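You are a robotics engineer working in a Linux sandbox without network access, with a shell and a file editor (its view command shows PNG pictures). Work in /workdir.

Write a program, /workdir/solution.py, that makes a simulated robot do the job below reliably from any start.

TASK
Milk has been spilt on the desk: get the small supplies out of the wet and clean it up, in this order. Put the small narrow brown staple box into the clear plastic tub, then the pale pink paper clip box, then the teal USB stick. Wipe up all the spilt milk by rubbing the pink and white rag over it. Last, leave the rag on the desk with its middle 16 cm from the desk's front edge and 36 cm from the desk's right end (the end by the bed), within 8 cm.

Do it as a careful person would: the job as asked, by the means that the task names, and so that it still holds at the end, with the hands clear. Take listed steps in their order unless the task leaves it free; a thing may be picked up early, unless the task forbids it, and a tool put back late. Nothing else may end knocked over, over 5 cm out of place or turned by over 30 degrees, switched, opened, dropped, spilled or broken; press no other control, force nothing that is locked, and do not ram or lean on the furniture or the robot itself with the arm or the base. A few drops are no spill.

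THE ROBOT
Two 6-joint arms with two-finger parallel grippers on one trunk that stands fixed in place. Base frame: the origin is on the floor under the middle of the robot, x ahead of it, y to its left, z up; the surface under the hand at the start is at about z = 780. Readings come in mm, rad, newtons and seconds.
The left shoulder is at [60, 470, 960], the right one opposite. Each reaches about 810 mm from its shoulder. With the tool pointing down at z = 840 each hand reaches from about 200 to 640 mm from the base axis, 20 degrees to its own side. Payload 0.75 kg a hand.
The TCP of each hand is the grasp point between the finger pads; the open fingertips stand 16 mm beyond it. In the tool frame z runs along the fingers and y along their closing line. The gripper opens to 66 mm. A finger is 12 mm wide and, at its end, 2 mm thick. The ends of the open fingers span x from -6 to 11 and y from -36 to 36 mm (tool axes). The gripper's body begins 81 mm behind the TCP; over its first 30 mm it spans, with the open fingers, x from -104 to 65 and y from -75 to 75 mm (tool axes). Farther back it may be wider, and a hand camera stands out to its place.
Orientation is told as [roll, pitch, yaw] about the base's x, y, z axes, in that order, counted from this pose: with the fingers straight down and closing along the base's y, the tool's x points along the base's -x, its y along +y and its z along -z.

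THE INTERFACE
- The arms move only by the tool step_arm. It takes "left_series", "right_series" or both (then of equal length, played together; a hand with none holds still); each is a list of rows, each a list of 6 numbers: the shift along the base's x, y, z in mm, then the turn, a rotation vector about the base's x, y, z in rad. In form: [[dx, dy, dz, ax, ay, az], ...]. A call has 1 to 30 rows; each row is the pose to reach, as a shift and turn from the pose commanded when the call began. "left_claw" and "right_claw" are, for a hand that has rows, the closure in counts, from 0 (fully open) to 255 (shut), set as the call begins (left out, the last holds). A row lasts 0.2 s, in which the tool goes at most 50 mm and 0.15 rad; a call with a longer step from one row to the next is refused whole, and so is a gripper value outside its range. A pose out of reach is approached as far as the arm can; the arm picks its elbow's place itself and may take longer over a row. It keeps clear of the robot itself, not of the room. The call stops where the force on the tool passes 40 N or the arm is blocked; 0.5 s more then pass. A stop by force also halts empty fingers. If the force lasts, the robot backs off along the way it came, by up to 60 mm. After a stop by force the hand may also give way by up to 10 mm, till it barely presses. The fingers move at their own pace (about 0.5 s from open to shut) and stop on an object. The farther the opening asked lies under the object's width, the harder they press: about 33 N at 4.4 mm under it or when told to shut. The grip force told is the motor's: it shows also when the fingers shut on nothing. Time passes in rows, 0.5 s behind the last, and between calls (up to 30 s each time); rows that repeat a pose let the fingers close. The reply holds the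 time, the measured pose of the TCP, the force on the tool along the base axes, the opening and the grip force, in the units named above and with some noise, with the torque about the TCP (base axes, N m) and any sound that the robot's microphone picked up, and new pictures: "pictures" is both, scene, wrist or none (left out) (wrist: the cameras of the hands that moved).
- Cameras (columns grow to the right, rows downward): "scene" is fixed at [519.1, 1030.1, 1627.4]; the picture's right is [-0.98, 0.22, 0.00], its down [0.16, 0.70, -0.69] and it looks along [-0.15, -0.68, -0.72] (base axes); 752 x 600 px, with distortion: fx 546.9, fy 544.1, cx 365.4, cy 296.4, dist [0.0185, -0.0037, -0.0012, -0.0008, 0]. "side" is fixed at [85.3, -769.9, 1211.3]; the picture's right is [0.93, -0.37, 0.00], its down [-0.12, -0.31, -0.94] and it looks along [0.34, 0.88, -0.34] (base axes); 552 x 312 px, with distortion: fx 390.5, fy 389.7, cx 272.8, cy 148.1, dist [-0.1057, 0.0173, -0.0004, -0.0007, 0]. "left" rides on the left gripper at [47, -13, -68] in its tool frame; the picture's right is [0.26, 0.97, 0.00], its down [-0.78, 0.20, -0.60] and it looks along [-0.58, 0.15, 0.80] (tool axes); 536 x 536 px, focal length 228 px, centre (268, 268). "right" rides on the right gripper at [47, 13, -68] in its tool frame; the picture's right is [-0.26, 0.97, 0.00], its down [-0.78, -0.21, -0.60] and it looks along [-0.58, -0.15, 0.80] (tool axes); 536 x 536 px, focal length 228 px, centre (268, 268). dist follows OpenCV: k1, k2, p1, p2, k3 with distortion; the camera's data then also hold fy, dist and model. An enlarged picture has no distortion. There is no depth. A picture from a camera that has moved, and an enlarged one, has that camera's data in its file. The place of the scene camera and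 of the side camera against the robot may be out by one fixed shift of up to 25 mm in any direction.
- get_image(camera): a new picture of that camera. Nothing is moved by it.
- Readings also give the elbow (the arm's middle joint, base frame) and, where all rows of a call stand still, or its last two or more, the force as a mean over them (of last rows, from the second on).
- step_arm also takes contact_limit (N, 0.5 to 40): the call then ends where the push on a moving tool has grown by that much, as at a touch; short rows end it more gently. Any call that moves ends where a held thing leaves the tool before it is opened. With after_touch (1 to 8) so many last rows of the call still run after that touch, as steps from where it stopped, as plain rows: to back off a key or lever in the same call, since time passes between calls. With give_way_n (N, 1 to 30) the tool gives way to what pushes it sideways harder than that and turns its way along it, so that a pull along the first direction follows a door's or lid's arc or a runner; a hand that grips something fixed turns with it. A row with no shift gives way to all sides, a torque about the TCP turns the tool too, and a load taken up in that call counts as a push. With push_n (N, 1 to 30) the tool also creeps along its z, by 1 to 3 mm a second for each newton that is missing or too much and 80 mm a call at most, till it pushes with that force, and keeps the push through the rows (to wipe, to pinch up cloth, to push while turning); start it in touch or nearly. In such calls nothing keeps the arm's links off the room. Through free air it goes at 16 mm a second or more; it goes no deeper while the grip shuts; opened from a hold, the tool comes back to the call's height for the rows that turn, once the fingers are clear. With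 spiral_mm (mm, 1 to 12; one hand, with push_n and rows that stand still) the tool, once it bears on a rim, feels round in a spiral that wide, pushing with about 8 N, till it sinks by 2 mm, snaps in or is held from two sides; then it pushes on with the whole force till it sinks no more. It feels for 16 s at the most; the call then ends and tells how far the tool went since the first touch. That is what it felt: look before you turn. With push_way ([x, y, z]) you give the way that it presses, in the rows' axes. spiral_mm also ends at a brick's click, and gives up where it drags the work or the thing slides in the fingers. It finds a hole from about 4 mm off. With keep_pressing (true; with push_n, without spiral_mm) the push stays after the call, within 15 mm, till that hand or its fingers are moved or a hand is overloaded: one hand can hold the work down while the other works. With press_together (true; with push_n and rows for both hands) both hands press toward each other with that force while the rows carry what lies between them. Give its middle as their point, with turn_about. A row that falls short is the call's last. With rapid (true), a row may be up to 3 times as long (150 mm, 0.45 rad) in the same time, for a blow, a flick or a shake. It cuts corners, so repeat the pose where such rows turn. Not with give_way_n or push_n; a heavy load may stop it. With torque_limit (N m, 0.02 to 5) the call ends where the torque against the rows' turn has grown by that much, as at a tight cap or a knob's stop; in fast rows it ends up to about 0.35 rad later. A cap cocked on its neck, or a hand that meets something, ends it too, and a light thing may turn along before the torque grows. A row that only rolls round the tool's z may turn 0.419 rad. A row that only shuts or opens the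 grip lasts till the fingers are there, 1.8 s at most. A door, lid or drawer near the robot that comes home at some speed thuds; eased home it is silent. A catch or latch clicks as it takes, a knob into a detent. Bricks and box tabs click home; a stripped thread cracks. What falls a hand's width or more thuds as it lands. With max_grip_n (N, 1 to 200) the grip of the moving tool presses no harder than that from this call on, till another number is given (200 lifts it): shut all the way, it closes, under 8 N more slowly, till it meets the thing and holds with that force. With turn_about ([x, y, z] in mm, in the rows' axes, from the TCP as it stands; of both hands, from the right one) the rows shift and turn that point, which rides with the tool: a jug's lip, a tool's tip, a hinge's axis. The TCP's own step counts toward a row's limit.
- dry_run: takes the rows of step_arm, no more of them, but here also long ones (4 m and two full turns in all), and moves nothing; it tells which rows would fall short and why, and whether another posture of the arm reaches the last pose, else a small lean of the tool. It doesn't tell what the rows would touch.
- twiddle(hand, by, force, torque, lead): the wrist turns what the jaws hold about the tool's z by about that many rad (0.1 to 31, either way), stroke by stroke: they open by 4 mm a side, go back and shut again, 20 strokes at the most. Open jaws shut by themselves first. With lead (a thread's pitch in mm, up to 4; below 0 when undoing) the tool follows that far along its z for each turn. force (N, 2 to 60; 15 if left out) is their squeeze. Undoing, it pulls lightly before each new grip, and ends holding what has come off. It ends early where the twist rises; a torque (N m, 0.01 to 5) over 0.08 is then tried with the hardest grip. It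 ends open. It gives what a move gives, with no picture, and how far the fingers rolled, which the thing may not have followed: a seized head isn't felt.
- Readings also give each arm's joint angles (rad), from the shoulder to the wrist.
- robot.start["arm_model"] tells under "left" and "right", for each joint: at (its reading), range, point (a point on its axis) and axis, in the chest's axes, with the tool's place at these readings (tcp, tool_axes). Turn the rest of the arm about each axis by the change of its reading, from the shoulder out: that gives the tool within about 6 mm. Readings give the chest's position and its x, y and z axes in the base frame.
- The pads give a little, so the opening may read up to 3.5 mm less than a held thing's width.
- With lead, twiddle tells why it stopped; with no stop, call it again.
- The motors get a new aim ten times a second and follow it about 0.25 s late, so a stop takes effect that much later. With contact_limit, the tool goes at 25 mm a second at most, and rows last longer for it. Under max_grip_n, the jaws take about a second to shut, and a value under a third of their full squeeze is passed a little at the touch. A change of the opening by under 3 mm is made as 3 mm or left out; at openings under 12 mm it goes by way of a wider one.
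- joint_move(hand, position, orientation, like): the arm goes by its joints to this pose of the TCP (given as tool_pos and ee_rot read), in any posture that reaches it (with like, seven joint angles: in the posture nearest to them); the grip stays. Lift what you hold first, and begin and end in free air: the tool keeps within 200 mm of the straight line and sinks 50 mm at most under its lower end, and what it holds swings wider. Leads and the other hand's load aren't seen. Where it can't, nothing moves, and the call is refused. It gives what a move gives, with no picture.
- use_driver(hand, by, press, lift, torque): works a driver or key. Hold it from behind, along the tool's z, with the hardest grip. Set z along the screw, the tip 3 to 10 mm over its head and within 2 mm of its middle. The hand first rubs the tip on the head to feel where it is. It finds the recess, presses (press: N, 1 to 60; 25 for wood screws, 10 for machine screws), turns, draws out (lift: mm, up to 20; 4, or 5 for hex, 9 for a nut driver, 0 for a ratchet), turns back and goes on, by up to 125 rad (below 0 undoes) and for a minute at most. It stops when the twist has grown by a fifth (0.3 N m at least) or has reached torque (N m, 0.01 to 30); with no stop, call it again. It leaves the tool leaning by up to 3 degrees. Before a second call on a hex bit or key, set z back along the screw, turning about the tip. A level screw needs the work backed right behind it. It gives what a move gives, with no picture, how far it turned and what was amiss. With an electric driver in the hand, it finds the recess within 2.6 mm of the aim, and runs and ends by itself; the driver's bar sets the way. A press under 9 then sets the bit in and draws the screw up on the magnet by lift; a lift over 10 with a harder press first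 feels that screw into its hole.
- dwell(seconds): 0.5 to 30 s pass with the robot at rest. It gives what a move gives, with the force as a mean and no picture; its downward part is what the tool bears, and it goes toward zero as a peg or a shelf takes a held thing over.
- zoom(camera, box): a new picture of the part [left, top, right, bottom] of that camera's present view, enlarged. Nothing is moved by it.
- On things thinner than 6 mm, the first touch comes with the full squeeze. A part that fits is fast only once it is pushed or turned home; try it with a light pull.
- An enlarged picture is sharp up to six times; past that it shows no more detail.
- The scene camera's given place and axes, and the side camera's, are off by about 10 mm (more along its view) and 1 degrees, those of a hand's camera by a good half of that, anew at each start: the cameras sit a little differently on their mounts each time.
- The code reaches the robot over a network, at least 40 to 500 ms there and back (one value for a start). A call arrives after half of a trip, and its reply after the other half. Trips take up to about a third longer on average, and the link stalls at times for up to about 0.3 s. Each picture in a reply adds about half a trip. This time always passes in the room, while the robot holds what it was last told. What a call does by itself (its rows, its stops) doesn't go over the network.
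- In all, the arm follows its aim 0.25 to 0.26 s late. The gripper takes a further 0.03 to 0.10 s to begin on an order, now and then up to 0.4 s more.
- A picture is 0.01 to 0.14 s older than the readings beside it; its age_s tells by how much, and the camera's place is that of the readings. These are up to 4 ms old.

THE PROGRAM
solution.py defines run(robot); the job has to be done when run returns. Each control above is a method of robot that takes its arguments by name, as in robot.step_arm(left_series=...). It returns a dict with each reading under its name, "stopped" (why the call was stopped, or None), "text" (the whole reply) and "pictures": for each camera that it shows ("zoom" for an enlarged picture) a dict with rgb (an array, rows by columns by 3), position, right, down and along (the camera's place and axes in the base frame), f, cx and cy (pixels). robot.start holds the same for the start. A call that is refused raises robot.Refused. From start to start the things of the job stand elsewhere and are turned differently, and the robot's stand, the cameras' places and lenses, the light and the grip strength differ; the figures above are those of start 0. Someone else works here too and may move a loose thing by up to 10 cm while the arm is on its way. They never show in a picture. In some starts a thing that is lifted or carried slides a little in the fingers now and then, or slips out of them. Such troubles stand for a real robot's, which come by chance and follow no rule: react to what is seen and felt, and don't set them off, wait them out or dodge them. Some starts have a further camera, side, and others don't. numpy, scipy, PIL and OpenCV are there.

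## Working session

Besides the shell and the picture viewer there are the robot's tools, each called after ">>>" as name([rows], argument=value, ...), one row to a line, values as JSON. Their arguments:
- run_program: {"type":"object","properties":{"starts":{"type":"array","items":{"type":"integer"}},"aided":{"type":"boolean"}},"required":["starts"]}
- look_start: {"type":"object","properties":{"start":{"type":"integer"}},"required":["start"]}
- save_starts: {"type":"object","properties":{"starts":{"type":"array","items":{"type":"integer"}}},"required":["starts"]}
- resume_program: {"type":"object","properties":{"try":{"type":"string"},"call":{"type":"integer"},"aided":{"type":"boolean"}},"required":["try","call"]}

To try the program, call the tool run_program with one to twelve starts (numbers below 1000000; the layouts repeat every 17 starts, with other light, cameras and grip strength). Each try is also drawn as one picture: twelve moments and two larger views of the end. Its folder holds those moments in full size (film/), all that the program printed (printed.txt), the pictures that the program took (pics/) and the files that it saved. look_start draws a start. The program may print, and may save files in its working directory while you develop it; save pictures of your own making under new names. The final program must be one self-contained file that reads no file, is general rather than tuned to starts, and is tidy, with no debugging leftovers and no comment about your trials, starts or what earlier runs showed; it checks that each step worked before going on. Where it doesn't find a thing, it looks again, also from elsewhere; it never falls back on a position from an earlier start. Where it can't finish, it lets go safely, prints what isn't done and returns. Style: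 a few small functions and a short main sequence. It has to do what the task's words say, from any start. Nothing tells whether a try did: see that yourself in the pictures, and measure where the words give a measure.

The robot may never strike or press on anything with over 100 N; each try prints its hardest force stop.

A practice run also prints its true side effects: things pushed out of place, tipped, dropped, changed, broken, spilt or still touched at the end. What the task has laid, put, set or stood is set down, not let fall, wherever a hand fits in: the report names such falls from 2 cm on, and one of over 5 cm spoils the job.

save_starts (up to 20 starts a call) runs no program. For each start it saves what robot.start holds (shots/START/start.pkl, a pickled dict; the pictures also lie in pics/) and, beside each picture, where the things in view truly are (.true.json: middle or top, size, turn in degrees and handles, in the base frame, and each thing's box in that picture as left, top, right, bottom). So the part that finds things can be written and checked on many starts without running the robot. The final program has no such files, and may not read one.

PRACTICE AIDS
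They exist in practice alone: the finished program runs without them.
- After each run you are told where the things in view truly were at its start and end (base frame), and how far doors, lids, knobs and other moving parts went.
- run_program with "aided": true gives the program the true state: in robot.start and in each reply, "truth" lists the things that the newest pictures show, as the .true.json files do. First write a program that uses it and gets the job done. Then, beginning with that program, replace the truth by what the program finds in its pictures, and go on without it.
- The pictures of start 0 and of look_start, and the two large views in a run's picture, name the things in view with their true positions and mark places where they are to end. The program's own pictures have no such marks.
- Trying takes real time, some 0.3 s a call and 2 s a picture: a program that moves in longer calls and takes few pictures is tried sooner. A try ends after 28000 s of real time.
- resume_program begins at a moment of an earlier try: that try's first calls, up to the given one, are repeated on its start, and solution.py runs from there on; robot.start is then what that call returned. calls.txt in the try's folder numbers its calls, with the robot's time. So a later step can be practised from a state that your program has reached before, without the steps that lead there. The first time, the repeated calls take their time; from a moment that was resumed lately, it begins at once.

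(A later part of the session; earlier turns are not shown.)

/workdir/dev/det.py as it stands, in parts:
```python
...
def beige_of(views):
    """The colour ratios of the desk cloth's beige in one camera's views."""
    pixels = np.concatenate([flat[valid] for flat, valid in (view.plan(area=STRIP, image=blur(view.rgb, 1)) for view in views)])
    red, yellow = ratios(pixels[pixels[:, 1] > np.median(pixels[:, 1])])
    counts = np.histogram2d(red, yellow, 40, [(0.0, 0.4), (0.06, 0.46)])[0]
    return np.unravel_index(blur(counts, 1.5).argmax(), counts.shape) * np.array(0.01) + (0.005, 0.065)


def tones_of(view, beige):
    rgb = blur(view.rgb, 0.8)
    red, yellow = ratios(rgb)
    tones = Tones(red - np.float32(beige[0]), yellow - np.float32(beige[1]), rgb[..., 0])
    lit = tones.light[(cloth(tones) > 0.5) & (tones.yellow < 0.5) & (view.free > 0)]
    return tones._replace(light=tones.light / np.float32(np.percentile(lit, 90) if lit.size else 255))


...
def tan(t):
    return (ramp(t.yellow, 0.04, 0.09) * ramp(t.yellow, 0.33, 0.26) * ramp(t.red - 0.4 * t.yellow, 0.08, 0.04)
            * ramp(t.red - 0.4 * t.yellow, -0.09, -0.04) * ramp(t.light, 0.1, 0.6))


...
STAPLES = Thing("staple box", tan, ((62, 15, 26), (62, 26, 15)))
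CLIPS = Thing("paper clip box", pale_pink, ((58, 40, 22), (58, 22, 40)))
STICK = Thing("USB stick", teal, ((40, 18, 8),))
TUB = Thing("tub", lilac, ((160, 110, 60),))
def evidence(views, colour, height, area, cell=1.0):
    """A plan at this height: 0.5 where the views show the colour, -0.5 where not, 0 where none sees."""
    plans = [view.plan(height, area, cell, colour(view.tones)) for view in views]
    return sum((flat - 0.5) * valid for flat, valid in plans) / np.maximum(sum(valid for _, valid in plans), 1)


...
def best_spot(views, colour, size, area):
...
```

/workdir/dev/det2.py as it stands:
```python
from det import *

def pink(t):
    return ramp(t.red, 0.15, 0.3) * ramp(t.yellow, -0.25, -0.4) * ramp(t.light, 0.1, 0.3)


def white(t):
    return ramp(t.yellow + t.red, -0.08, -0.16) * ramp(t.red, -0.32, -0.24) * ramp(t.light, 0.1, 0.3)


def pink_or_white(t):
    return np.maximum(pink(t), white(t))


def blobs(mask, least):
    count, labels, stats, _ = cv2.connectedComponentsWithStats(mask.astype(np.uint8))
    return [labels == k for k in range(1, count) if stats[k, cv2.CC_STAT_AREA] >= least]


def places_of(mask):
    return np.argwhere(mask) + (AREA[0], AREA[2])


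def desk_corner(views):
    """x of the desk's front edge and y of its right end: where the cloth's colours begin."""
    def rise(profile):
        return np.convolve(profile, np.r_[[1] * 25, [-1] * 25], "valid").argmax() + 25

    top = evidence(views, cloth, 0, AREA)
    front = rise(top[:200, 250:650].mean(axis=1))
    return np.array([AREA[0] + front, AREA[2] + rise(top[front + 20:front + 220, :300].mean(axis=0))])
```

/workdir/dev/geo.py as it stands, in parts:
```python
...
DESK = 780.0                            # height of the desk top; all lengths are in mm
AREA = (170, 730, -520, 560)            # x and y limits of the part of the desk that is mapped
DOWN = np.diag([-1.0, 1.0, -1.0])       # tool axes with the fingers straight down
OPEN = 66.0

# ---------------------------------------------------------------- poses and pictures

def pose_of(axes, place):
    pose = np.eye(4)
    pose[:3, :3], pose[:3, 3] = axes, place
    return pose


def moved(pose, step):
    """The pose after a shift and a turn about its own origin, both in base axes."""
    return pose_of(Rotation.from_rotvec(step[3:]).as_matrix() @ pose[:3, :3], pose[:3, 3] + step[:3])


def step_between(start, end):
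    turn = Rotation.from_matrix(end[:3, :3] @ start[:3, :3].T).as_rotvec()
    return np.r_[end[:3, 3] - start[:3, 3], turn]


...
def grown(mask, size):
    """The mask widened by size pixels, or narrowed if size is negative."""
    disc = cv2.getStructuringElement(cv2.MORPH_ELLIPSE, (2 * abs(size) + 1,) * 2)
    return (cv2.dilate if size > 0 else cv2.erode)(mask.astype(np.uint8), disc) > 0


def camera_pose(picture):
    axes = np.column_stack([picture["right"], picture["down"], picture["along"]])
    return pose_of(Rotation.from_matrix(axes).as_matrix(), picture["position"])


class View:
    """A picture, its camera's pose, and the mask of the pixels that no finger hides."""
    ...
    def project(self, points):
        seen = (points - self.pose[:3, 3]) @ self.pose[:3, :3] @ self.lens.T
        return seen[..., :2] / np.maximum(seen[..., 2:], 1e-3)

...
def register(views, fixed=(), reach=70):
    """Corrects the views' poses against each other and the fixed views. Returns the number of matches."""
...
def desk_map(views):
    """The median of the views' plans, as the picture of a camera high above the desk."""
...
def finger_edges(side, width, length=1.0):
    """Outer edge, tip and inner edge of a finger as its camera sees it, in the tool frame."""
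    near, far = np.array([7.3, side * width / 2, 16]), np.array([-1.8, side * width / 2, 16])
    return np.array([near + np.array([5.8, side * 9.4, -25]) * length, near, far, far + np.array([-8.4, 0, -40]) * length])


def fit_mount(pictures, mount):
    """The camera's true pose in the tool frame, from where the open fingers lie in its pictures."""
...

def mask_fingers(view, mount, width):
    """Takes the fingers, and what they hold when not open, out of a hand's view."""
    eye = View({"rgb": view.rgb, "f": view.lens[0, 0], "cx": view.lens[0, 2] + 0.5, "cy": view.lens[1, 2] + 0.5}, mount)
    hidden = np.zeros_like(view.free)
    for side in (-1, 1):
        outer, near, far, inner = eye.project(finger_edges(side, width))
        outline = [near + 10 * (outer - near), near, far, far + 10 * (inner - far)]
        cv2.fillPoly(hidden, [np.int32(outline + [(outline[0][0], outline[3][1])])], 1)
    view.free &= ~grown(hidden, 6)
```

```bash
cd /workdir; python3 - <<'E'
s=open('dev/geo.py').read()
a=s.index('def mask_fingers')
s=s[:a]+'''def mask_hand(view, mount, width):
    """Takes the fingers, and what they hold when not open, out of a hand's view."""
    eye = View({"rgb": view.rgb, "f": view.lens[0, 0], "cx": view.lens[0, 2] + 0.5, "cy": view.lens[1, 2] + 0.5}, mount)
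    hidden = np.zeros_like(view.free)
    for side in (-1, 1):
        outer, near, far, inner = eye.project(finger_edges(side, width))
        outline = [near + 10 * (outer - near), near, far, far + 10 * (inner - far)]
        cv2.fillPoly(hidden, [np.int32(outline + [(outline[0][0], outline[3][1])])], 1)
    if width < OPEN - 5:
        held = eye.project(np.array(list(itertools.product((-36, 36), (-width / 2 - 2, width / 2 + 2), (-4, 28)))))
        cv2.fillPoly(hidden, [cv2.convexHull(np.int32(held))], 1)
    view.free &= ~grown(hidden, 6)


mask_fingers = mask_hand
'''
open('dev/geo.py','w').write(s)
E
cat > dev/arm.py <<'E'
from det2 import *

# ---------------------------------------------------------------- the arms

REACH = 582.0                           # greatest distance of the wrist from the shoulder that is used
WRIST = 200.0                           # from the wrist to the TCP
CARRY = DESK + 120                      # TCP height at which the hand and its load clear the tub
TOUCH = DESK + 16                       # TCP height with the fingertips on the desk


class Aim(namedtuple("Aim", "x y z yaw lean")):
    """A tool pose: the fingers lean forward along yaw, and close across it."""

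    def pose(self):
        return pose_of(Rotation.from_euler("yz", [-self.lean, self.yaw]).as_matrix() @ DOWN, self[:3])

    def backed(self, z):
        """The aim drawn back along the fingers to this height."""
        back = (z - self.z) * np.tan(self.lean)
        return self._replace(x=self.x - back * np.cos(self.yaw), y=self.y - back * np.sin(self.yaw), z=z)


def nearest_turn(yaw, wanted):
    """Of the two directions along a line, the one nearest to the wanted one."""
    return wanted + (yaw - wanted + np.pi / 2) % np.pi - np.pi / 2


class Hand:
    """An arm with its camera. Its pose is the one that is read, corrected by what the camera last saw."""

    def __init__(self, robot, side):
        self.robot, self.side, self.reply = robot, side, robot.start
        self.shoulder = np.add(robot.start["chest position"], robot.start["arm_model"][side]["point"][1])
        self.error = np.zeros(6)
        self.aim = Aim(*self.pose[:3, 3], 0.0, 0.0)
        self.given_mount = self.mount = np.linalg.inv(self.pose) @ camera_pose(robot.start["pictures"][side])
        self.beige = None

    @property
    def pose(self):
        axes = Rotation.from_euler("xyz", self.reply[self.side + "_ee_rot"]).as_matrix() @ DOWN
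        return moved(pose_of(axes, self.reply[self.side + "_tool_pos"]), self.error)

    @property
    def width(self):
        return self.reply[self.side + "_width"]

    def bearing(self, place):
        return np.arctan2(place[1] - self.shoulder[1], place[0] - self.shoulder[0])

    def wrist(self, aim):
        """Where the wrist is for this aim, from the shoulder."""
        return (aim.pose() @ (0, 0, -WRIST, 1))[:3] - self.shoulder

    def reaches(self, aim):
        return np.linalg.norm(self.wrist(aim)) <= REACH

    def drawn_in(self, aim):
        """The aim, brought toward the shoulder as far as the arm's reach needs."""
        wrist = self.wrist(aim)
        x, y = aim[:2] - wrist[:2] * max(0, 1 - np.sqrt(REACH ** 2 - wrist[2] ** 2) / np.linalg.norm(wrist[:2]))
        return aim._replace(x=x, y=y)

    def least_lean(self, x, y, z, yaw, leans=range(0, 41, 5)):
        """The most upright aim that the arm reaches, and can come down to; None if there is none."""
        aims = (Aim(x, y, z, yaw, np.radians(lean)) for lean in leans)
        return next((aim for aim in aims if self.reaches(aim) and self.reaches(aim.backed(CARRY))), None)

    def play(self, rows, claw=None, **options):
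        if claw is not None:
            options[self.side + "_claw"] = int(np.clip(255 * (1 - claw / OPEN), 0, 255))
        self.reply = self.robot.step_arm(**{self.side + "_series": np.asarray(rows, float).tolist()}, **options)

    def go(self, aim, within=4.0, pace=40.0):
        """Moves straight to the aim, and makes up for what the soft joints leave undone."""
        if abs(aim.yaw - self.aim.yaw) > 2.5:
            self.go(Aim(*np.mean([aim, self.aim], axis=0)), 30)
        self.aim = aim
        for _ in range(4):
            step = step_between(self.pose, aim.pose())
            shift, turn = np.linalg.norm(step[:3]), np.linalg.norm(step[3:])
            if shift < within and turn < within / 100:
                break
            self.play(np.linspace(0, step, min(int(max(shift / pace, turn / 0.14)), 29) + 2)[1:])

    def rise(self, z=CARRY):
        if self.pose[2, 3] < z - 10:
            self.go(self.drawn_in(self.aim._replace(z=z)), 10)

    def travel(self, aim, within=8.0):
        """Moves to the aim over whatever stands on the desk."""
        self.rise()
        self.go(self.drawn_in(aim._replace(z=max(aim.z, CARRY))), within)
        self.go(aim, within)

    def press(self, force, rows=None, **options):
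        """Plays the rows while the tool creeps down and pushes; with no rows, till it sinks no more."""
        for _ in range(4):
            before = self.pose[2, 3]
            self.play(np.zeros((8, 6)) if rows is None else rows, push_n=force, push_way=[0, 0, -1], **options)
            if rows is not None or before - self.pose[2, 3] < 4:
                break

    def open(self, width=OPEN):
        self.play(np.zeros((2, 6)), width)

    def shut(self, force):
        self.play(np.zeros((4, 6)), 0, max_grip_n=force)

    def picture(self):
        return self.robot.get_image(camera=self.side)["pictures"][self.side]

    def view(self, picture):
        view = View(picture, moved(camera_pose(picture) @ np.linalg.inv(self.given_mount), self.error) @ self.mount)
        mask_hand(view, self.mount, self.width)
        return view

    def look(self, desk_map):
        """A view registered on the desk's map, which also tells where the hand truly is."""
        picture = self.picture()
        view = self.view(picture)
        if register([view], [desk_map], 40):
            self.error = step_between(camera_pose(picture) @ np.linalg.inv(self.given_mount), view.pose @ np.linalg.inv(self.mount))
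        view.tones = tones_of(view, self.beige)
        return view

    def vantage(self, place, distance, yaw=None):
        """An aim from which the camera sees the place from this distance, clear of the fingers."""
        yaw = self.bearing(place) if yaw is None else nearest_turn(yaw, self.bearing(place))
        for lean in np.radians(range(0, 46, 5)):
            offset = Aim(0, 0, 0, yaw, lean).pose()[:3, :3] @ (self.mount[:3, 3] + (0, 0, distance))
            aim = Aim(*(np.r_[place, DESK] - offset), yaw, lean)
            if self.reaches(aim):
                break
        return self.drawn_in(aim)
E
cat > dev/job.py <<'E'
from arm import *

# ---------------------------------------------------------------- what is known of the desk

LOOKOUTS = {"left": ((300, 130, 1070), (440, 170, 1050), (430, 370, 1070), (300, 380, 1070)),
            "right": ((300, -130, 1070), (440, -130, 1050), (500, -330, 1050), (300, -350, 1070))}


class Stuck(Exception):
    pass


def around(place, half):
    return place[0] - half, place[0] + half, place[1] - half, place[1] + half


def offset_in(spot, place):
    """A place in a spot's own axes: along and across its length."""
    return Rotation.from_euler("z", -spot.yaw).as_matrix()[:2, :2] @ (place - spot.place)


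class Desk:
    """The two hands, the desk's map and the last seen spots of the things on it."""

    def __init__(self, robot):
        self.left, self.right = self.hands = Hand(robot, "left"), Hand(robot, "right")
        self.map, self.views, self.spots = None, [], {}

    def tour(self, hand, take):
        """What take gives at each of the hand's lookouts."""
        self.make_way(hand)
        return [hand.travel(Aim(*place, 0, 0), 25) or take() for place in LOOKOUTS[hand.side]]

    def survey(self):
        """Fits the hands' cameras, and maps the desk from their first views."""
        for hand in self.hands:
            pictures = self.tour(hand, hand.picture)
            hand.mount = fit_mount([hand.robot.start["pictures"][hand.side], *pictures], hand.given_mount)
            self.views.append([hand.view(picture) for picture in pictures])
        register(sum(self.views, []))
        for hand, views in zip(self.hands, self.views):
            hand.beige = beige_of(views)
            for view in views:
                view.tones = tones_of(view, hand.beige)
        self.views = sum(self.views, [])
        self.map = desk_map(self.views)
        self.corner = desk_corner(self.views)
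        self.area = (self.corner[0] - 20, self.corner[0] + 420, self.corner[1] - 20, AREA[3])
        self.spots = {thing: max((best_spot(self.views, thing.colour, size, self.area) for size in thing.sizes[:1]), key=lambda spot: spot.score)
                      for thing in (STAPLES, CLIPS, STICK, TUB)}

    def make_way(self, hand):
        """Parks the other hand."""
        other = self.right if hand is self.left else self.left
        if self.map is not None:
            other.travel(Aim(*LOOKOUTS[other.side][-1], 0, 0), 40)

    def look_at(self, hand, place, distance, yaw=None):
        self.make_way(hand)
        hand.travel(hand.vantage(place, distance, yaw), 20)
        return hand.look(self.map)

    def nearer_hand(self, place):
        return min(self.hands, key=lambda hand: np.linalg.norm(place - hand.shoulder[:2]))

    def sees(self, thing, views, area):
        """Whether the views show the thing within the area. If so, its spot is noted."""
        spot = max((best_spot(views, thing.colour, size, area) for size in thing.sizes), key=lambda spot: spot.score)
        note("sees", thing.name, spot)
        if spot.score > 0.42:
            self.spots[thing] = spot
        return spot.score > 0.42

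    def find(self, thing):
        """Looks for the thing where it last was, then all over the desk."""
        place = self.spots[thing].place
        if not self.sees(thing, [self.look_at(self.nearer_hand(place), place, 330)], around(place, 150)):
            self.views = [view for hand in self.hands for view in self.tour(hand, lambda: hand.look(self.map))]
            if not self.sees(thing, self.views, self.area):
                raise Stuck(f"the {thing.name} isn't to be seen")

    def in_tub(self, thing):
        return np.all(abs(offset_in(self.spots[TUB], self.spots[thing].place)) < np.array(TUB.sizes[0][:2]) / 2)


# ---------------------------------------------------------------- the supplies

def grasp_aim(hand, spot, leans=range(0, 41, 5)):
    z = TOUCH + (9 if spot.size[2] > 12 else 6)
    return hand.least_lean(*spot.place, z, nearest_turn(spot.yaw, hand.bearing(spot.place)), leans)


def plan_grasp(desk, spot):
    """The hand and its leans. Only the left hand reaches the tub, and fits into it only when nearly upright."""
    for hand, leans in ((desk.left, (0, 5, 10, 15)), (desk.right, (20, 25, 30)), (desk.left, (20, 25, 30, 35, 40)), (desk.right, (35, 40))):
        if grasp_aim(hand, spot, leans):
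            return hand, leans
    raise Stuck("a thing lies out of reach")


def pick_up(desk, thing, hand, leans):
    """Comes down on the thing in steps, looking after each, and lifts it. False if it has moved or isn't held."""
    desk.make_way(hand)
    aim = grasp_aim(hand, desk.spots[thing], leans)
    hand.travel(aim.backed(CARRY))
    for z in (DESK + 75, DESK + 50):
        if not desk.sees(thing, [hand.look(desk.map)], around(aim, 90)):
            return False
        spot, last = desk.spots[thing], aim
        aim = last._replace(x=spot.place[0], y=spot.place[1], yaw=nearest_turn(spot.yaw, last.yaw))
        if np.hypot(aim.x - last.x, aim.y - last.y) > 20:
            return False
        hand.go(aim.backed(z))
    hand.open(spot.size[1] + 24)
    hand.go(aim, 3, 15)
    if thing is STICK:
        hand.press(3)
    hand.shut(12)
    note("shut", hand.width, hand.pose[:3, 3], aim)
    if hand.width > 8:
        hand.go(aim.backed(CARRY), 10, 25)
    return hand.width > 8


def set_down(hand, aim):
    """Lowers what the hand holds till it touches, and lets go. False if it meets something higher up."""
    hand.go(aim._replace(z=aim.z + 70))
    hand.go(aim._replace(z=aim.z + 20), 4, 10)
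    hand.press(3)
    landed = hand.pose[2, 3] < aim.z + 30
    note("set", hand.width, hand.pose[:3, 3], aim)
    if landed:
        hand.open(hand.width + 9)
    hand.rise()
    return landed


def free_aim(desk, hand):
    """A clear place on the desk that both hands reach, as far as may be from other things."""
    busy = evidence(desk.views, cloth, 0, AREA) < 0
    room = cv2.distanceTransform(np.uint8(~grown(grown(busy, -2), 2)), cv2.DIST_L2, 3)
    aims = (hand.aim._replace(x=x, y=y, z=TOUCH + 9, yaw=hand.bearing((x, y))) for x in range(250, 480, 10) for y in range(-100, 200, 10))
    aims = [aim for aim in aims if hand.reaches(aim._replace(z=CARRY)) and desk.left.reaches(aim._replace(z=CARRY, lean=0))]
    return max(aims, key=lambda aim: room[aim.x - AREA[0], aim.y - AREA[2]])


def bring_closer(desk, thing, hand):
    aim = free_aim(desk, hand)
    hand.travel(aim._replace(z=CARRY))
    if hand.width > 8 and set_down(hand, aim):
        desk.spots[thing] = desk.spots[thing]._replace(place=np.array(aim[:2]), yaw=aim.yaw)


def slot_aim(desk, slot):
    hand, tub = desk.left, desk.spots[TUB]
    place = tub.place + slot * np.array([np.cos(tub.yaw), np.sin(tub.yaw)])
    return Aim(*place, TOUCH + 9, nearest_turn(tub.yaw + np.pi / 2, hand.bearing(place)), hand.aim.lean)


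def stow(desk, thing, slot):
    for _ in range(8):
        hand, leans = plan_grasp(desk, desk.spots[thing])
        if pick_up(desk, thing, hand, leans):
            if leans[0] > 0:
                bring_closer(desk, thing, hand)
                hand.open()
                continue
            aim = slot_aim(desk, slot)
            hand.travel(aim._replace(z=CARRY))
            view = hand.look(desk.map)
            note("tub", desk.spots[TUB], best_spot([view], lilac, TUB.sizes[0], around(desk.spots[TUB].place, 200)))
            set_down(hand, aim)
            hand.open()
            tub = desk.spots[TUB]
            view = desk.look_at(hand, tub.place, 320, tub.yaw + np.pi / 2)
            note("tub", desk.spots[TUB], best_spot([view], lilac, TUB.sizes[0], around(desk.spots[TUB].place, 200)))
            desk.sees(thing, [view], around(tub.place, 150))
            return
        hand.rise()
        hand.open()
        desk.find(thing)


def run(robot):
    desk = Desk(robot)
    desk.survey()
    note("spots", *desk.spots.values())
    for thing, slot in ((STAPLES, -42), (CLIPS, -3), (STICK, 40)):
        stow(desk, thing, slot)
E
cat > dev/build.py <<'E'
import re,sys
parts=['geo','det','det2','arm','job']
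src=''
for p in parts:
    s=open(f'/workdir/dev/{p}.py').read()
    s=re.sub(r'^from (geo|det|det2|arm) import \*\n','',s,flags=re.M).replace('mask_fingers = mask_hand\n','')
    src+=s.rstrip()+'\n\n'
src+=open('/workdir/dev/wrap.py').read()
open('/workdir/solution.py','w').write(src)
E
cat > dev/wrap.py <<'E'
import pickle as _pk, traceback as _tb
_LOG=[]; _NOTES=[]
def note(*a):
    def f(x):
        if isinstance(x,tuple) and hasattr(x,'_fields'): return type(x).__name__[0]+'('+' '.join(f(np.degrees(v) if k in('yaw','lean') else v) for k,v in zip(x._fields,x))+')'
        if isinstance(x,np.ndarray): return '['+' '.join(f(float(v)) for v in x.ravel())+']'
        if isinstance(x,(float,np.floating)): return '%.2f'%x if abs(x)<1 else '%.1f'%x
        return str(x)
    _NOTES.append('#%d '%(len(_LOG)-1)+' '.join(f(x) for x in a))
class _Spy:
    def __init__(s,r): s._r=r; s.start=r.start; s.Refused=r.Refused; _LOG.append(('start',{},r.start))
    def __getattr__(s,n):
        def call(**k):
            o=getattr(s._r,n)(**k); _LOG.append((n,k,o))
            if o.get('stopped'): note('STOPPED',o['stopped'])
            return o
        return call
_run=run
def run(robot):
    try: _run(_Spy(robot))
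    except Exception: _NOTES.append(_tb.format_exc()); print(_NOTES[-1][-400:])
    open('notes.txt','w').write('\n'.join(_NOTES)+'\n'); _pk.dump(_LOG,open('log.pkl','wb'))
E
python3 dev/build.py; python3 -c "import solution"
```

```text
(no output)
```

>>> run_program(starts=[3,5], aided=true)

```text
start 3: the program ran to its end; ended at 186 s after 149 calls; force stops 0; side effects: none; picture: runs/007_start3/film.png
truly, at the start (base frame, mm): staple box middle [357.0, 2.0, 793.0], turned -171.0 degrees; clear tub middle [309.0, 257.0, 810.0], turned 89.0 degrees; paper clip box middle [323.0, 90.0, 791.0], turned 109.0 degrees; usb stick middle [275.0, -1.0, 784.0], turned -90.0 degrees; pink rag middle [569.0, -267.0, 788.0], its own corners [[487.0, -201.0, 781.0], [535.0, -323.0, 781.0], [646.0, -342.0, 785.0], [647.0, -190.0, 781.0]], 46% lying open; front desk strip top [355.0, 285.0, 780.0], turned -90.0 degrees; near power lead middle [586.0, 303.0, 786.0]; crumpled plastic bag middle [596.0, 288.0, 784.0], its own corners [[509.0, 391.0, 787.0], [519.0, 202.0, 780.0], [680.0, 184.0, 781.0], [678.0, 383.0, 780.0]], 80% lying open; near lead plug middle [609.0, 283.0, 800.0], turned 35.0 degrees; video lead middle [657.0, 104.0, 784.0]; bottom paper sheet middle [688.0, 63.0, 805.0], its own corners [[576.0, 153.0, 794.0], [589.0, -42.0, 795.0], [800.0, -28.0, 816.0], [786.0, 168.0, 815.0]], 100% lying open; top paper sheet middle [689.0, 64.0, 806.0], its own corners [[574.0, 151.0, 794.0], [594.0, -44.0, 796.0], [804.0, -22.0, 817.0], [783.0, 173.0, 815.0]], 100% lying open; middle paper sheet middle [690.0, 65.0, 806.0], its own corners [[572.0, 148.0, 794.0], [598.0, -46.0, 797.0], [808.0, -17.0, 817.0], [781.0, 177.0, 815.0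]], 100% lying open; near video lead plug middle [687.0, 231.0, 788.0], turned 172.0 degrees; near lead connector middle [654.0, 318.0, 789.0], turned -174.0 degrees; lower blue folder cover middle [674.0, -13.0, 796.0], turned to -0.0 degrees (shut 0.0, open 178.0)
truly, at the end (base frame, mm): staple box middle [265.0, 259.0, 797.0], turned 90.0 degrees; clear tub middle [310.0, 256.0, 810.0], turned 89.0 degrees; paper clip box middle [303.0, 256.0, 795.0], turned 1.0 degrees; usb stick middle [349.0, 252.0, 788.0], turned 176.0 degrees; pink rag middle [569.0, -267.0, 788.0], its own corners [[487.0, -201.0, 781.0], [535.0, -323.0, 781.0], [646.0, -342.0, 785.0], [647.0, -190.0, 781.0]], 46% lying open; front desk strip top [355.0, 285.0, 780.0], turned -90.0 degrees; near power lead middle [586.0, 303.0, 786.0]; crumpled plastic bag middle [596.0, 288.0, 784.0], its own corners [[509.0, 391.0, 787.0], [519.0, 202.0, 780.0], [680.0, 184.0, 781.0], [678.0, 383.0, 780.0]], 80% lying open; near lead plug middle [609.0, 283.0, 800.0], turned 35.0 degrees; video lead middle [657.0, 104.0, 784.0]; near lead connector middle [654.0, 318.0, 789.0], turned -174.0 degrees; near video lead plug middle [687.0, 231.0, 788.0], turned 172.0 degrees; small bubble wrap scrap middle [665.0, 345.0, 798.0], its own corners [[611.0, 360.0, 790.0], [646.0, 292.0, 809.0], [718.0, 331.0, 787.0], [681.0, 398.0, 783.0]], 95% lying open; top paper sheet middle [689.0, 64.0, 806.0], its own corners [[574.0, 151.0, 794.0], [594.0, -44.0, 796.0], [804.0, -22.0, 817.0], [783.0, 173.0, 815.0]], 100% lying open; bottom paper sheet middle [688.0, 63.0, 805.0], its own corners [[576.0, 153.0, 794.0], [589.0, -42.0, 795.0], [800.0, -28.0, 816.0], [786.0, 168.0, 815.0]], 100% lying open; middle paper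 sheet middle [690.0, 65.0, 806.0], its own corners [[572.0, 148.0, 794.0], [598.0, -46.0, 797.0], [808.0, -17.0, 817.0], [781.0, 177.0, 815.0]], 100% lying open
truly, parts that move: lower blue folder cover turns from 0 (shut) to 178 (open) degrees: -0 at the start, -0 to -0 on the way, -0 at the end; upper blue folder cover turns from 0 (shut) to 178 (open) degrees: -0 at the start, -0 to -0 on the way, -0 at the end; yellow folder cover turns from 0 (shut) to 178 (open) degrees: -0 at the start, -0 to -0 on the way, -0 at the end; left key slides from 0 (shut) to 3 (open) mm: -0 at the start, -0 to -0 on the way, -0 at the end; down key slides from 0 (shut) to 3 (open) mm: -0 at the start, -0 to -0 on the way, -0 at the end; number pad dot key slides from 0 (shut) to 3 (open) mm: -0 at the start, -0 to -0 on the way, -0 at the end; number pad zero key slides from 0 (shut) to 3 (open) mm: -0 at the start, -0 to -0 on the way, -0 at the end; number pad enter key slides from 0 (shut) to 3 (open) mm: -0 at the start, -0 to -0 on the way, -0 at the end

start 5: the program ran to its end; ended at 200 s after 136 calls; force stops 0; side effects: none; picture: runs/007_start5/film.png
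truly, at the start (base frame, mm): staple box middle [452.0, -22.0, 793.0], turned 46.0 degrees; clear tub middle [382.0, 189.0, 810.0], turned -101.0 degrees; paper clip box middle [334.0, -35.0, 791.0], turned 159.0 degrees; usb stick middle [275.0, -1.0, 784.0], turned -90.0 degrees; pink rag middle [569.0, -267.0, 788.0], its own corners [[487.0, -201.0, 781.0], [535.0, -323.0, 781.0], [646.0, -342.0, 785.0], [647.0, -190.0, 781.0]], 46% lying open; near power lead middle [586.0, 303.0, 786.0]; crumpled plastic bag middle [596.0, 288.0, 784.0], its own corners [[509.0, 391.0, 787.0], [519.0, 202.0, 780.0], [680.0, 184.0, 781.0], [678.0, 383.0, 780.0]], 80% lying open; near lead plug middle [609.0, 283.0, 800.0], turned 35.0 degrees; video lead middle [657.0, 104.0, 784.0]; lower blue folder cover middle [674.0, -13.0, 796.0], turned to -0.0 degrees (shut 0.0, open 178.0); lower blue folder middle [673.0, -13.0, 794.0], turned -86.0 degrees; bottom paper sheet middle [688.0, 63.0, 805.0], its own corners [[576.0, 153.0, 794.0], [589.0, -42.0, 795.0], [800.0, -28.0, 816.0], [786.0, 168.0, 815.0]], 100% lying open; top paper sheet middle [689.0, 64.0, 806.0], its own corners [[574.0, 151.0, 794.0], [594.0, -44.0, 796.0], [804.0, -22.0, 817.0], [783.0, 173.0, 815.0]], 100% lying open; middle paper sheet middle [690.0, 65.0, 806.0], its own corners [[572.0, 148.0, 794.0], [598.0, -46.0, 797.0], [808.0, -17.0, 817.0], [781.0, 177.0, 815.0]], 100% lying open; left key middle [735.0, -198.0, 796.0], slid to -0.0 (shut 0.0, open 3.0); down key middle [735.0, -217.0, 796.0], slid to -0.0 (shut 0.0, open 3.0)
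truly, at the end (base frame, mm): staple box middle [421.0, 189.0, 797.0], turned 76.0 degrees; clear tub middle [376.0, 193.0, 810.0], turned -101.0 degrees; paper clip box middle [384.0, 190.0, 795.0], turned 167.0 degrees; usb stick middle [335.0, 195.0, 788.0], turned -5.0 degrees; pink rag middle [569.0, -267.0, 788.0], its own corners [[487.0, -201.0, 781.0], [535.0, -323.0, 781.0], [646.0, -342.0, 785.0], [647.0, -190.0, 781.0]], 46% lying open; near power lead middle [586.0, 303.0, 786.0]; crumpled plastic bag middle [596.0, 288.0, 784.0], its own corners [[509.0, 391.0, 787.0], [519.0, 202.0, 780.0], [680.0, 184.0, 781.0], [678.0, 383.0, 780.0]], 80% lying open; near lead plug middle [609.0, 283.0, 800.0], turned 35.0 degrees; video lead middle [657.0, 104.0, 784.0]; top paper sheet middle [689.0, 64.0, 806.0], its own corners [[574.0, 151.0, 794.0], [594.0, -44.0, 796.0], [804.0, -22.0, 817.0], [783.0, 173.0, 815.0]], 100% lying open; bottom paper sheet middle [688.0, 63.0, 805.0], its own corners [[576.0, 153.0, 794.0], [589.0, -42.0, 795.0], [800.0, -28.0, 816.0], [786.0, 168.0, 815.0]], 100% lying open; middle paper sheet middle [690.0, 65.0, 806.0], its own corners [[572.0, 148.0, 794.0], [598.0, -46.0, 797.0], [808.0, -17.0, 817.0], [781.0, 177.0, 815.0]], 100% lying open; near video lead plug middle [687.0, 231.0, 788.0], turned 172.0 degrees; near lead connector middle [654.0, 318.0, 789.0], turned -174.0 degrees; lower blue folder cover middle [674.0, -13.0, 796.0], turned to -0.0 degrees (shut 0.0, open 178.0); lower blue folder middle [673.0, -13.0, 794.0], turned -86.0 degrees
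truly, parts that move: lower blue folder cover turns from 0 (shut) to 178 (open) degrees: -0 at the start, -0 to -0 on the way, -0 at the end; left key slides from 0 (shut) to 3 (open) mm: -0 at the start, -0 to -0 on the way, -0 at the end; down key slides from 0 (shut) to 3 (open) mm: -0 at the start, -0 to -0 on the way, -0 at the end; right ctrl key slides from 0 (shut) to 3 (open) mm: -0 at the start, -0 to -0 on the way, -0 at the end; right key slides from 0 (shut) to 3 (open) mm: -0 at the start, -0 to -0 on the way, -0 at the end; upper blue folder cover turns from 0 (shut) to 178 (open) degrees: -0 at the start, -0 to -0 on the way, -0 at the end; number pad zero key slides from 0 (shut) to 3 (open) mm: -0 at the start, -0 to -0 on the way, -0 at the end; yellow folder cover turns from 0 (shut) to 178 (open) degrees: -0 at the start, -0 to -0 on the way, -0 at the end
```

```bash
cd /workdir; cat runs/007_start3/notes.txt; echo; cat runs/007_start5/notes.txt
```

```text
#16 spots S([358.8 3.2] 9.1 (62, 15, 26) 0.55) S([325.0 91.7] 18.5 (58, 40, 22) 0.81) S([277.0 7.0] 90.0 (40, 18, 8) 0.85) S([312.6 258.0] -2.1 (160, 110, 60) 0.68)
#19 sees staple box S([359.0 3.2] 7.7 (62, 15, 26) 0.73)
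#23 sees staple box S([357.0 3.4] 8.3 (62, 15, 26) 0.66)
#30 shut 14.2 [357.8 4.1 803.1] A(357.0 3.4 805.0 8.3 0.00)
#35 tub S([312.6 258.0] -2.1 (160, 110, 60) 0.68) S([313.0 258.5] -2.1 (160, 110, 60) 0.59)
#39 set 14.2 [271.3 258.4 823.0] A(270.7 259.6 805.0 -92.1 0.00)
#45 tub S([312.6 258.0] -2.1 (160, 110, 60) 0.68) S([313.2 257.3] -1.4 (160, 110, 60) 0.67)
#45 sees staple box S([274.2 260.0] 90.0 (62, 15, 26) 0.82)
#47 sees paper clip box S([324.6 91.3] 18.5 (58, 40, 22) 0.88)
#50 sees paper clip box S([324.2 91.1] 18.4 (58, 40, 22) 0.84)
#54 shut 0.00 [322.8 90.9 801.4] A(324.2 91.1 805.0 18.4 0.00)
#59 sees paper clip box S([368.2 41.0] 20.4 (58, 40, 22) 0.81)
#61 sees paper clip box S([367.4 40.4] 20.8 (58, 40, 22) 0.86)
#64 sees paper clip box S([366.9 39.6] 20.9 (58, 40, 22) 0.83)
#68 shut 39.5 [366.7 39.5 803.0] A(366.9 39.6 805.0 20.9 0.00)
#70 STOPPED stopped in row 1 (left hand): the held thing left the tool; the commanded pose is now the measured one
#76 sees paper clip box S([359.3 45.6] 27.6 (58, 40, 22) 0.90)
#79 sees paper clip box S([358.1 45.1] 27.4 (58, 40, 22) 0.87)
#81 sees paper clip box S([357.7 44.0] 27.5 (58, 40, 22) 0.84)
#85 shut 39.5 [358.3 45.2 802.5] A(357.7 44.0 805.0 27.5 0.00)
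#86 STOPPED stopped in row 4 (left hand): the held thing left the tool; the commanded pose is now the measured one
#91 sees paper clip box S([355.2 51.4] 27.5 (58, 40, 22) 0.90)
#96 sees paper clip box S([354.1 50.8] 27.4 (58, 40, 22) 0.88)
#99 sees paper clip box S([353.3 49.6] 27.3 (58, 40, 22) 0.81)
#104 shut 39.5 [352.3 48.8 806.4] A(353.3 49.6 805.0 27.3 0.00)
#109 tub S([312.6 258.0] -2.1 (160, 110, 60) 0.68) S([312.8 259.0] -2.2 (160, 110, 60) 0.46)
#115 set 39.5 [308.3 257.6 810.1] A(309.7 258.1 805.0 -92.1 0.00)
#121 tub S([312.6 258.0] -2.1 (160, 110, 60) 0.68) S([313.3 257.2] -1.7 (160, 110, 60) 0.67)
#121 sees paper clip box S([309.6 256.0] 90.0 (58, 40, 22) 0.65)
#123 sees USB stick S([277.0 8.0] 90.0 (40, 18, 8) 0.89)
#126 sees USB stick S([276.5 8.1] 88.3 (40, 18, 8) 0.89)
#132 shut 17.5 [269.4 7.1 796.3] A(276.5 8.1 802.0 -91.7 0.00)
#138 tub S([312.6 258.0] -2.1 (160, 110, 60) 0.68) S([316.6 257.0] 0.01 (160, 110, 60) 0.48)
#143 set 17.5 [352.6 256.3 801.1] A(352.6 256.6 805.0 -92.1 0.00)
#149 tub S([312.6 258.0] -2.1 (160, 110, 60) 0.68) S([314.6 257.0] 0.00 (160, 110, 60) 0.70)
#149 sees USB stick S([352.5 258.7] 93.3 (40, 18, 8) 0.82)

#16 spots S([453.3 -26.7] 45.6 (62, 15, 26) 0.51) S([333.2 -39.0] 68.4 (58, 40, 22) 0.73) S([275.0 1.0] 90.0 (40, 18, 8) 0.86) S([382.9 185.0] 168.4 (160, 110, 60) 0.62)
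#19 sees staple box S([451.3 -26.2] 44.5 (62, 15, 26) 0.67)
#22 sees staple box S([456.0 -79.2] 50.2 (62, 26, 15) 0.48)
#27 sees staple box S([462.4 -79.3] 46.9 (62, 15, 26) 0.72)
#31 sees staple box S([462.5 -78.1] 45.2 (62, 15, 26) 0.71)
#34 sees staple box S([462.4 -77.3] 45.3 (62, 15, 26) 0.59)
#39 shut 14.2 [463.9 -75.8 805.3] A(462.4 -77.3 805.0 45.3 20.0)
#48 set 14.2 [421.8 41.3 807.3] A(420 40 805.0 54.8 20.0)
#55 sees staple box S([421.5 39.8] 55.8 (62, 15, 26) 0.63)
#59 sees staple box S([421.3 39.7] 55.2 (62, 15, 26) 0.62)
#64 shut 14.2 [420.3 39.1 804.6] A(421.3 39.7 805.0 -124.8 0.00)
#69 tub S([382.9 185.0] 168.4 (160, 110, 60) 0.62) S([382.3 184.3] 169.9 (160, 110, 60) 0.29)
#74 set 14.2 [423.5 177.6 806.4] A(424.0 176.5 805.0 -101.6 0.00)
#80 tub S([382.9 185.0] 168.4 (160, 110, 60) 0.62) S([383.8 183.5] 169.6 (160, 110, 60) 0.60)
#80 sees staple box S([419.0 184.7] 78.4 (62, 15, 26) 0.72)
#83 sees paper clip box S([333.6 -39.0] 68.5 (58, 40, 22) 0.90)
#86 sees paper clip box S([332.9 -39.0] 68.7 (58, 40, 22) 0.69)
#91 shut 39.4 [331.8 -37.2 803.2] A(332.9 -39.0 805.0 -111.3 5.0)
#97 tub S([382.9 185.0] 168.4 (160, 110, 60) 0.62) S([401.2 182.6] 168.5 (160, 110, 60) 0.33)
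#102 set 39.4 [385.7 182.9 810.2] A(385.8 184.3 805.0 -101.6 5.0)
#108 tub S([382.9 185.0] 168.4 (160, 110, 60) 0.62) S([384.0 183.5] 169.7 (160, 110, 60) 0.63)
#108 sees paper clip box S([379.4 185.6] 80.4 (58, 40, 22) 0.45)
#110 sees USB stick S([274.0 2.0] 90.0 (40, 18, 8) 0.90)
#113 sees USB stick S([274.0 2.0] 90.0 (40, 18, 8) 0.91)
#119 shut 17.6 [275.8 0.65 797.3] A(274.0 2.0 802.0 -90.0 0.00)
#125 tub S([382.9 185.0] 168.4 (160, 110, 60) 0.62) S([384.0 186.6] 168.7 (160, 110, 60) 0.41)
#130 set 17.4 [342.2 192.1 801.1] A(343.7 193.0 805.0 -101.6 0.00)
#136 tub S([382.9 185.0] 168.4 (160, 110, 60) 0.62) S([377.5 187.3] 169.0 (160, 110, 60) 0.58)
#136 sees USB stick S([336.6 198.0] 79.1 (40, 18, 8) 0.76)
```

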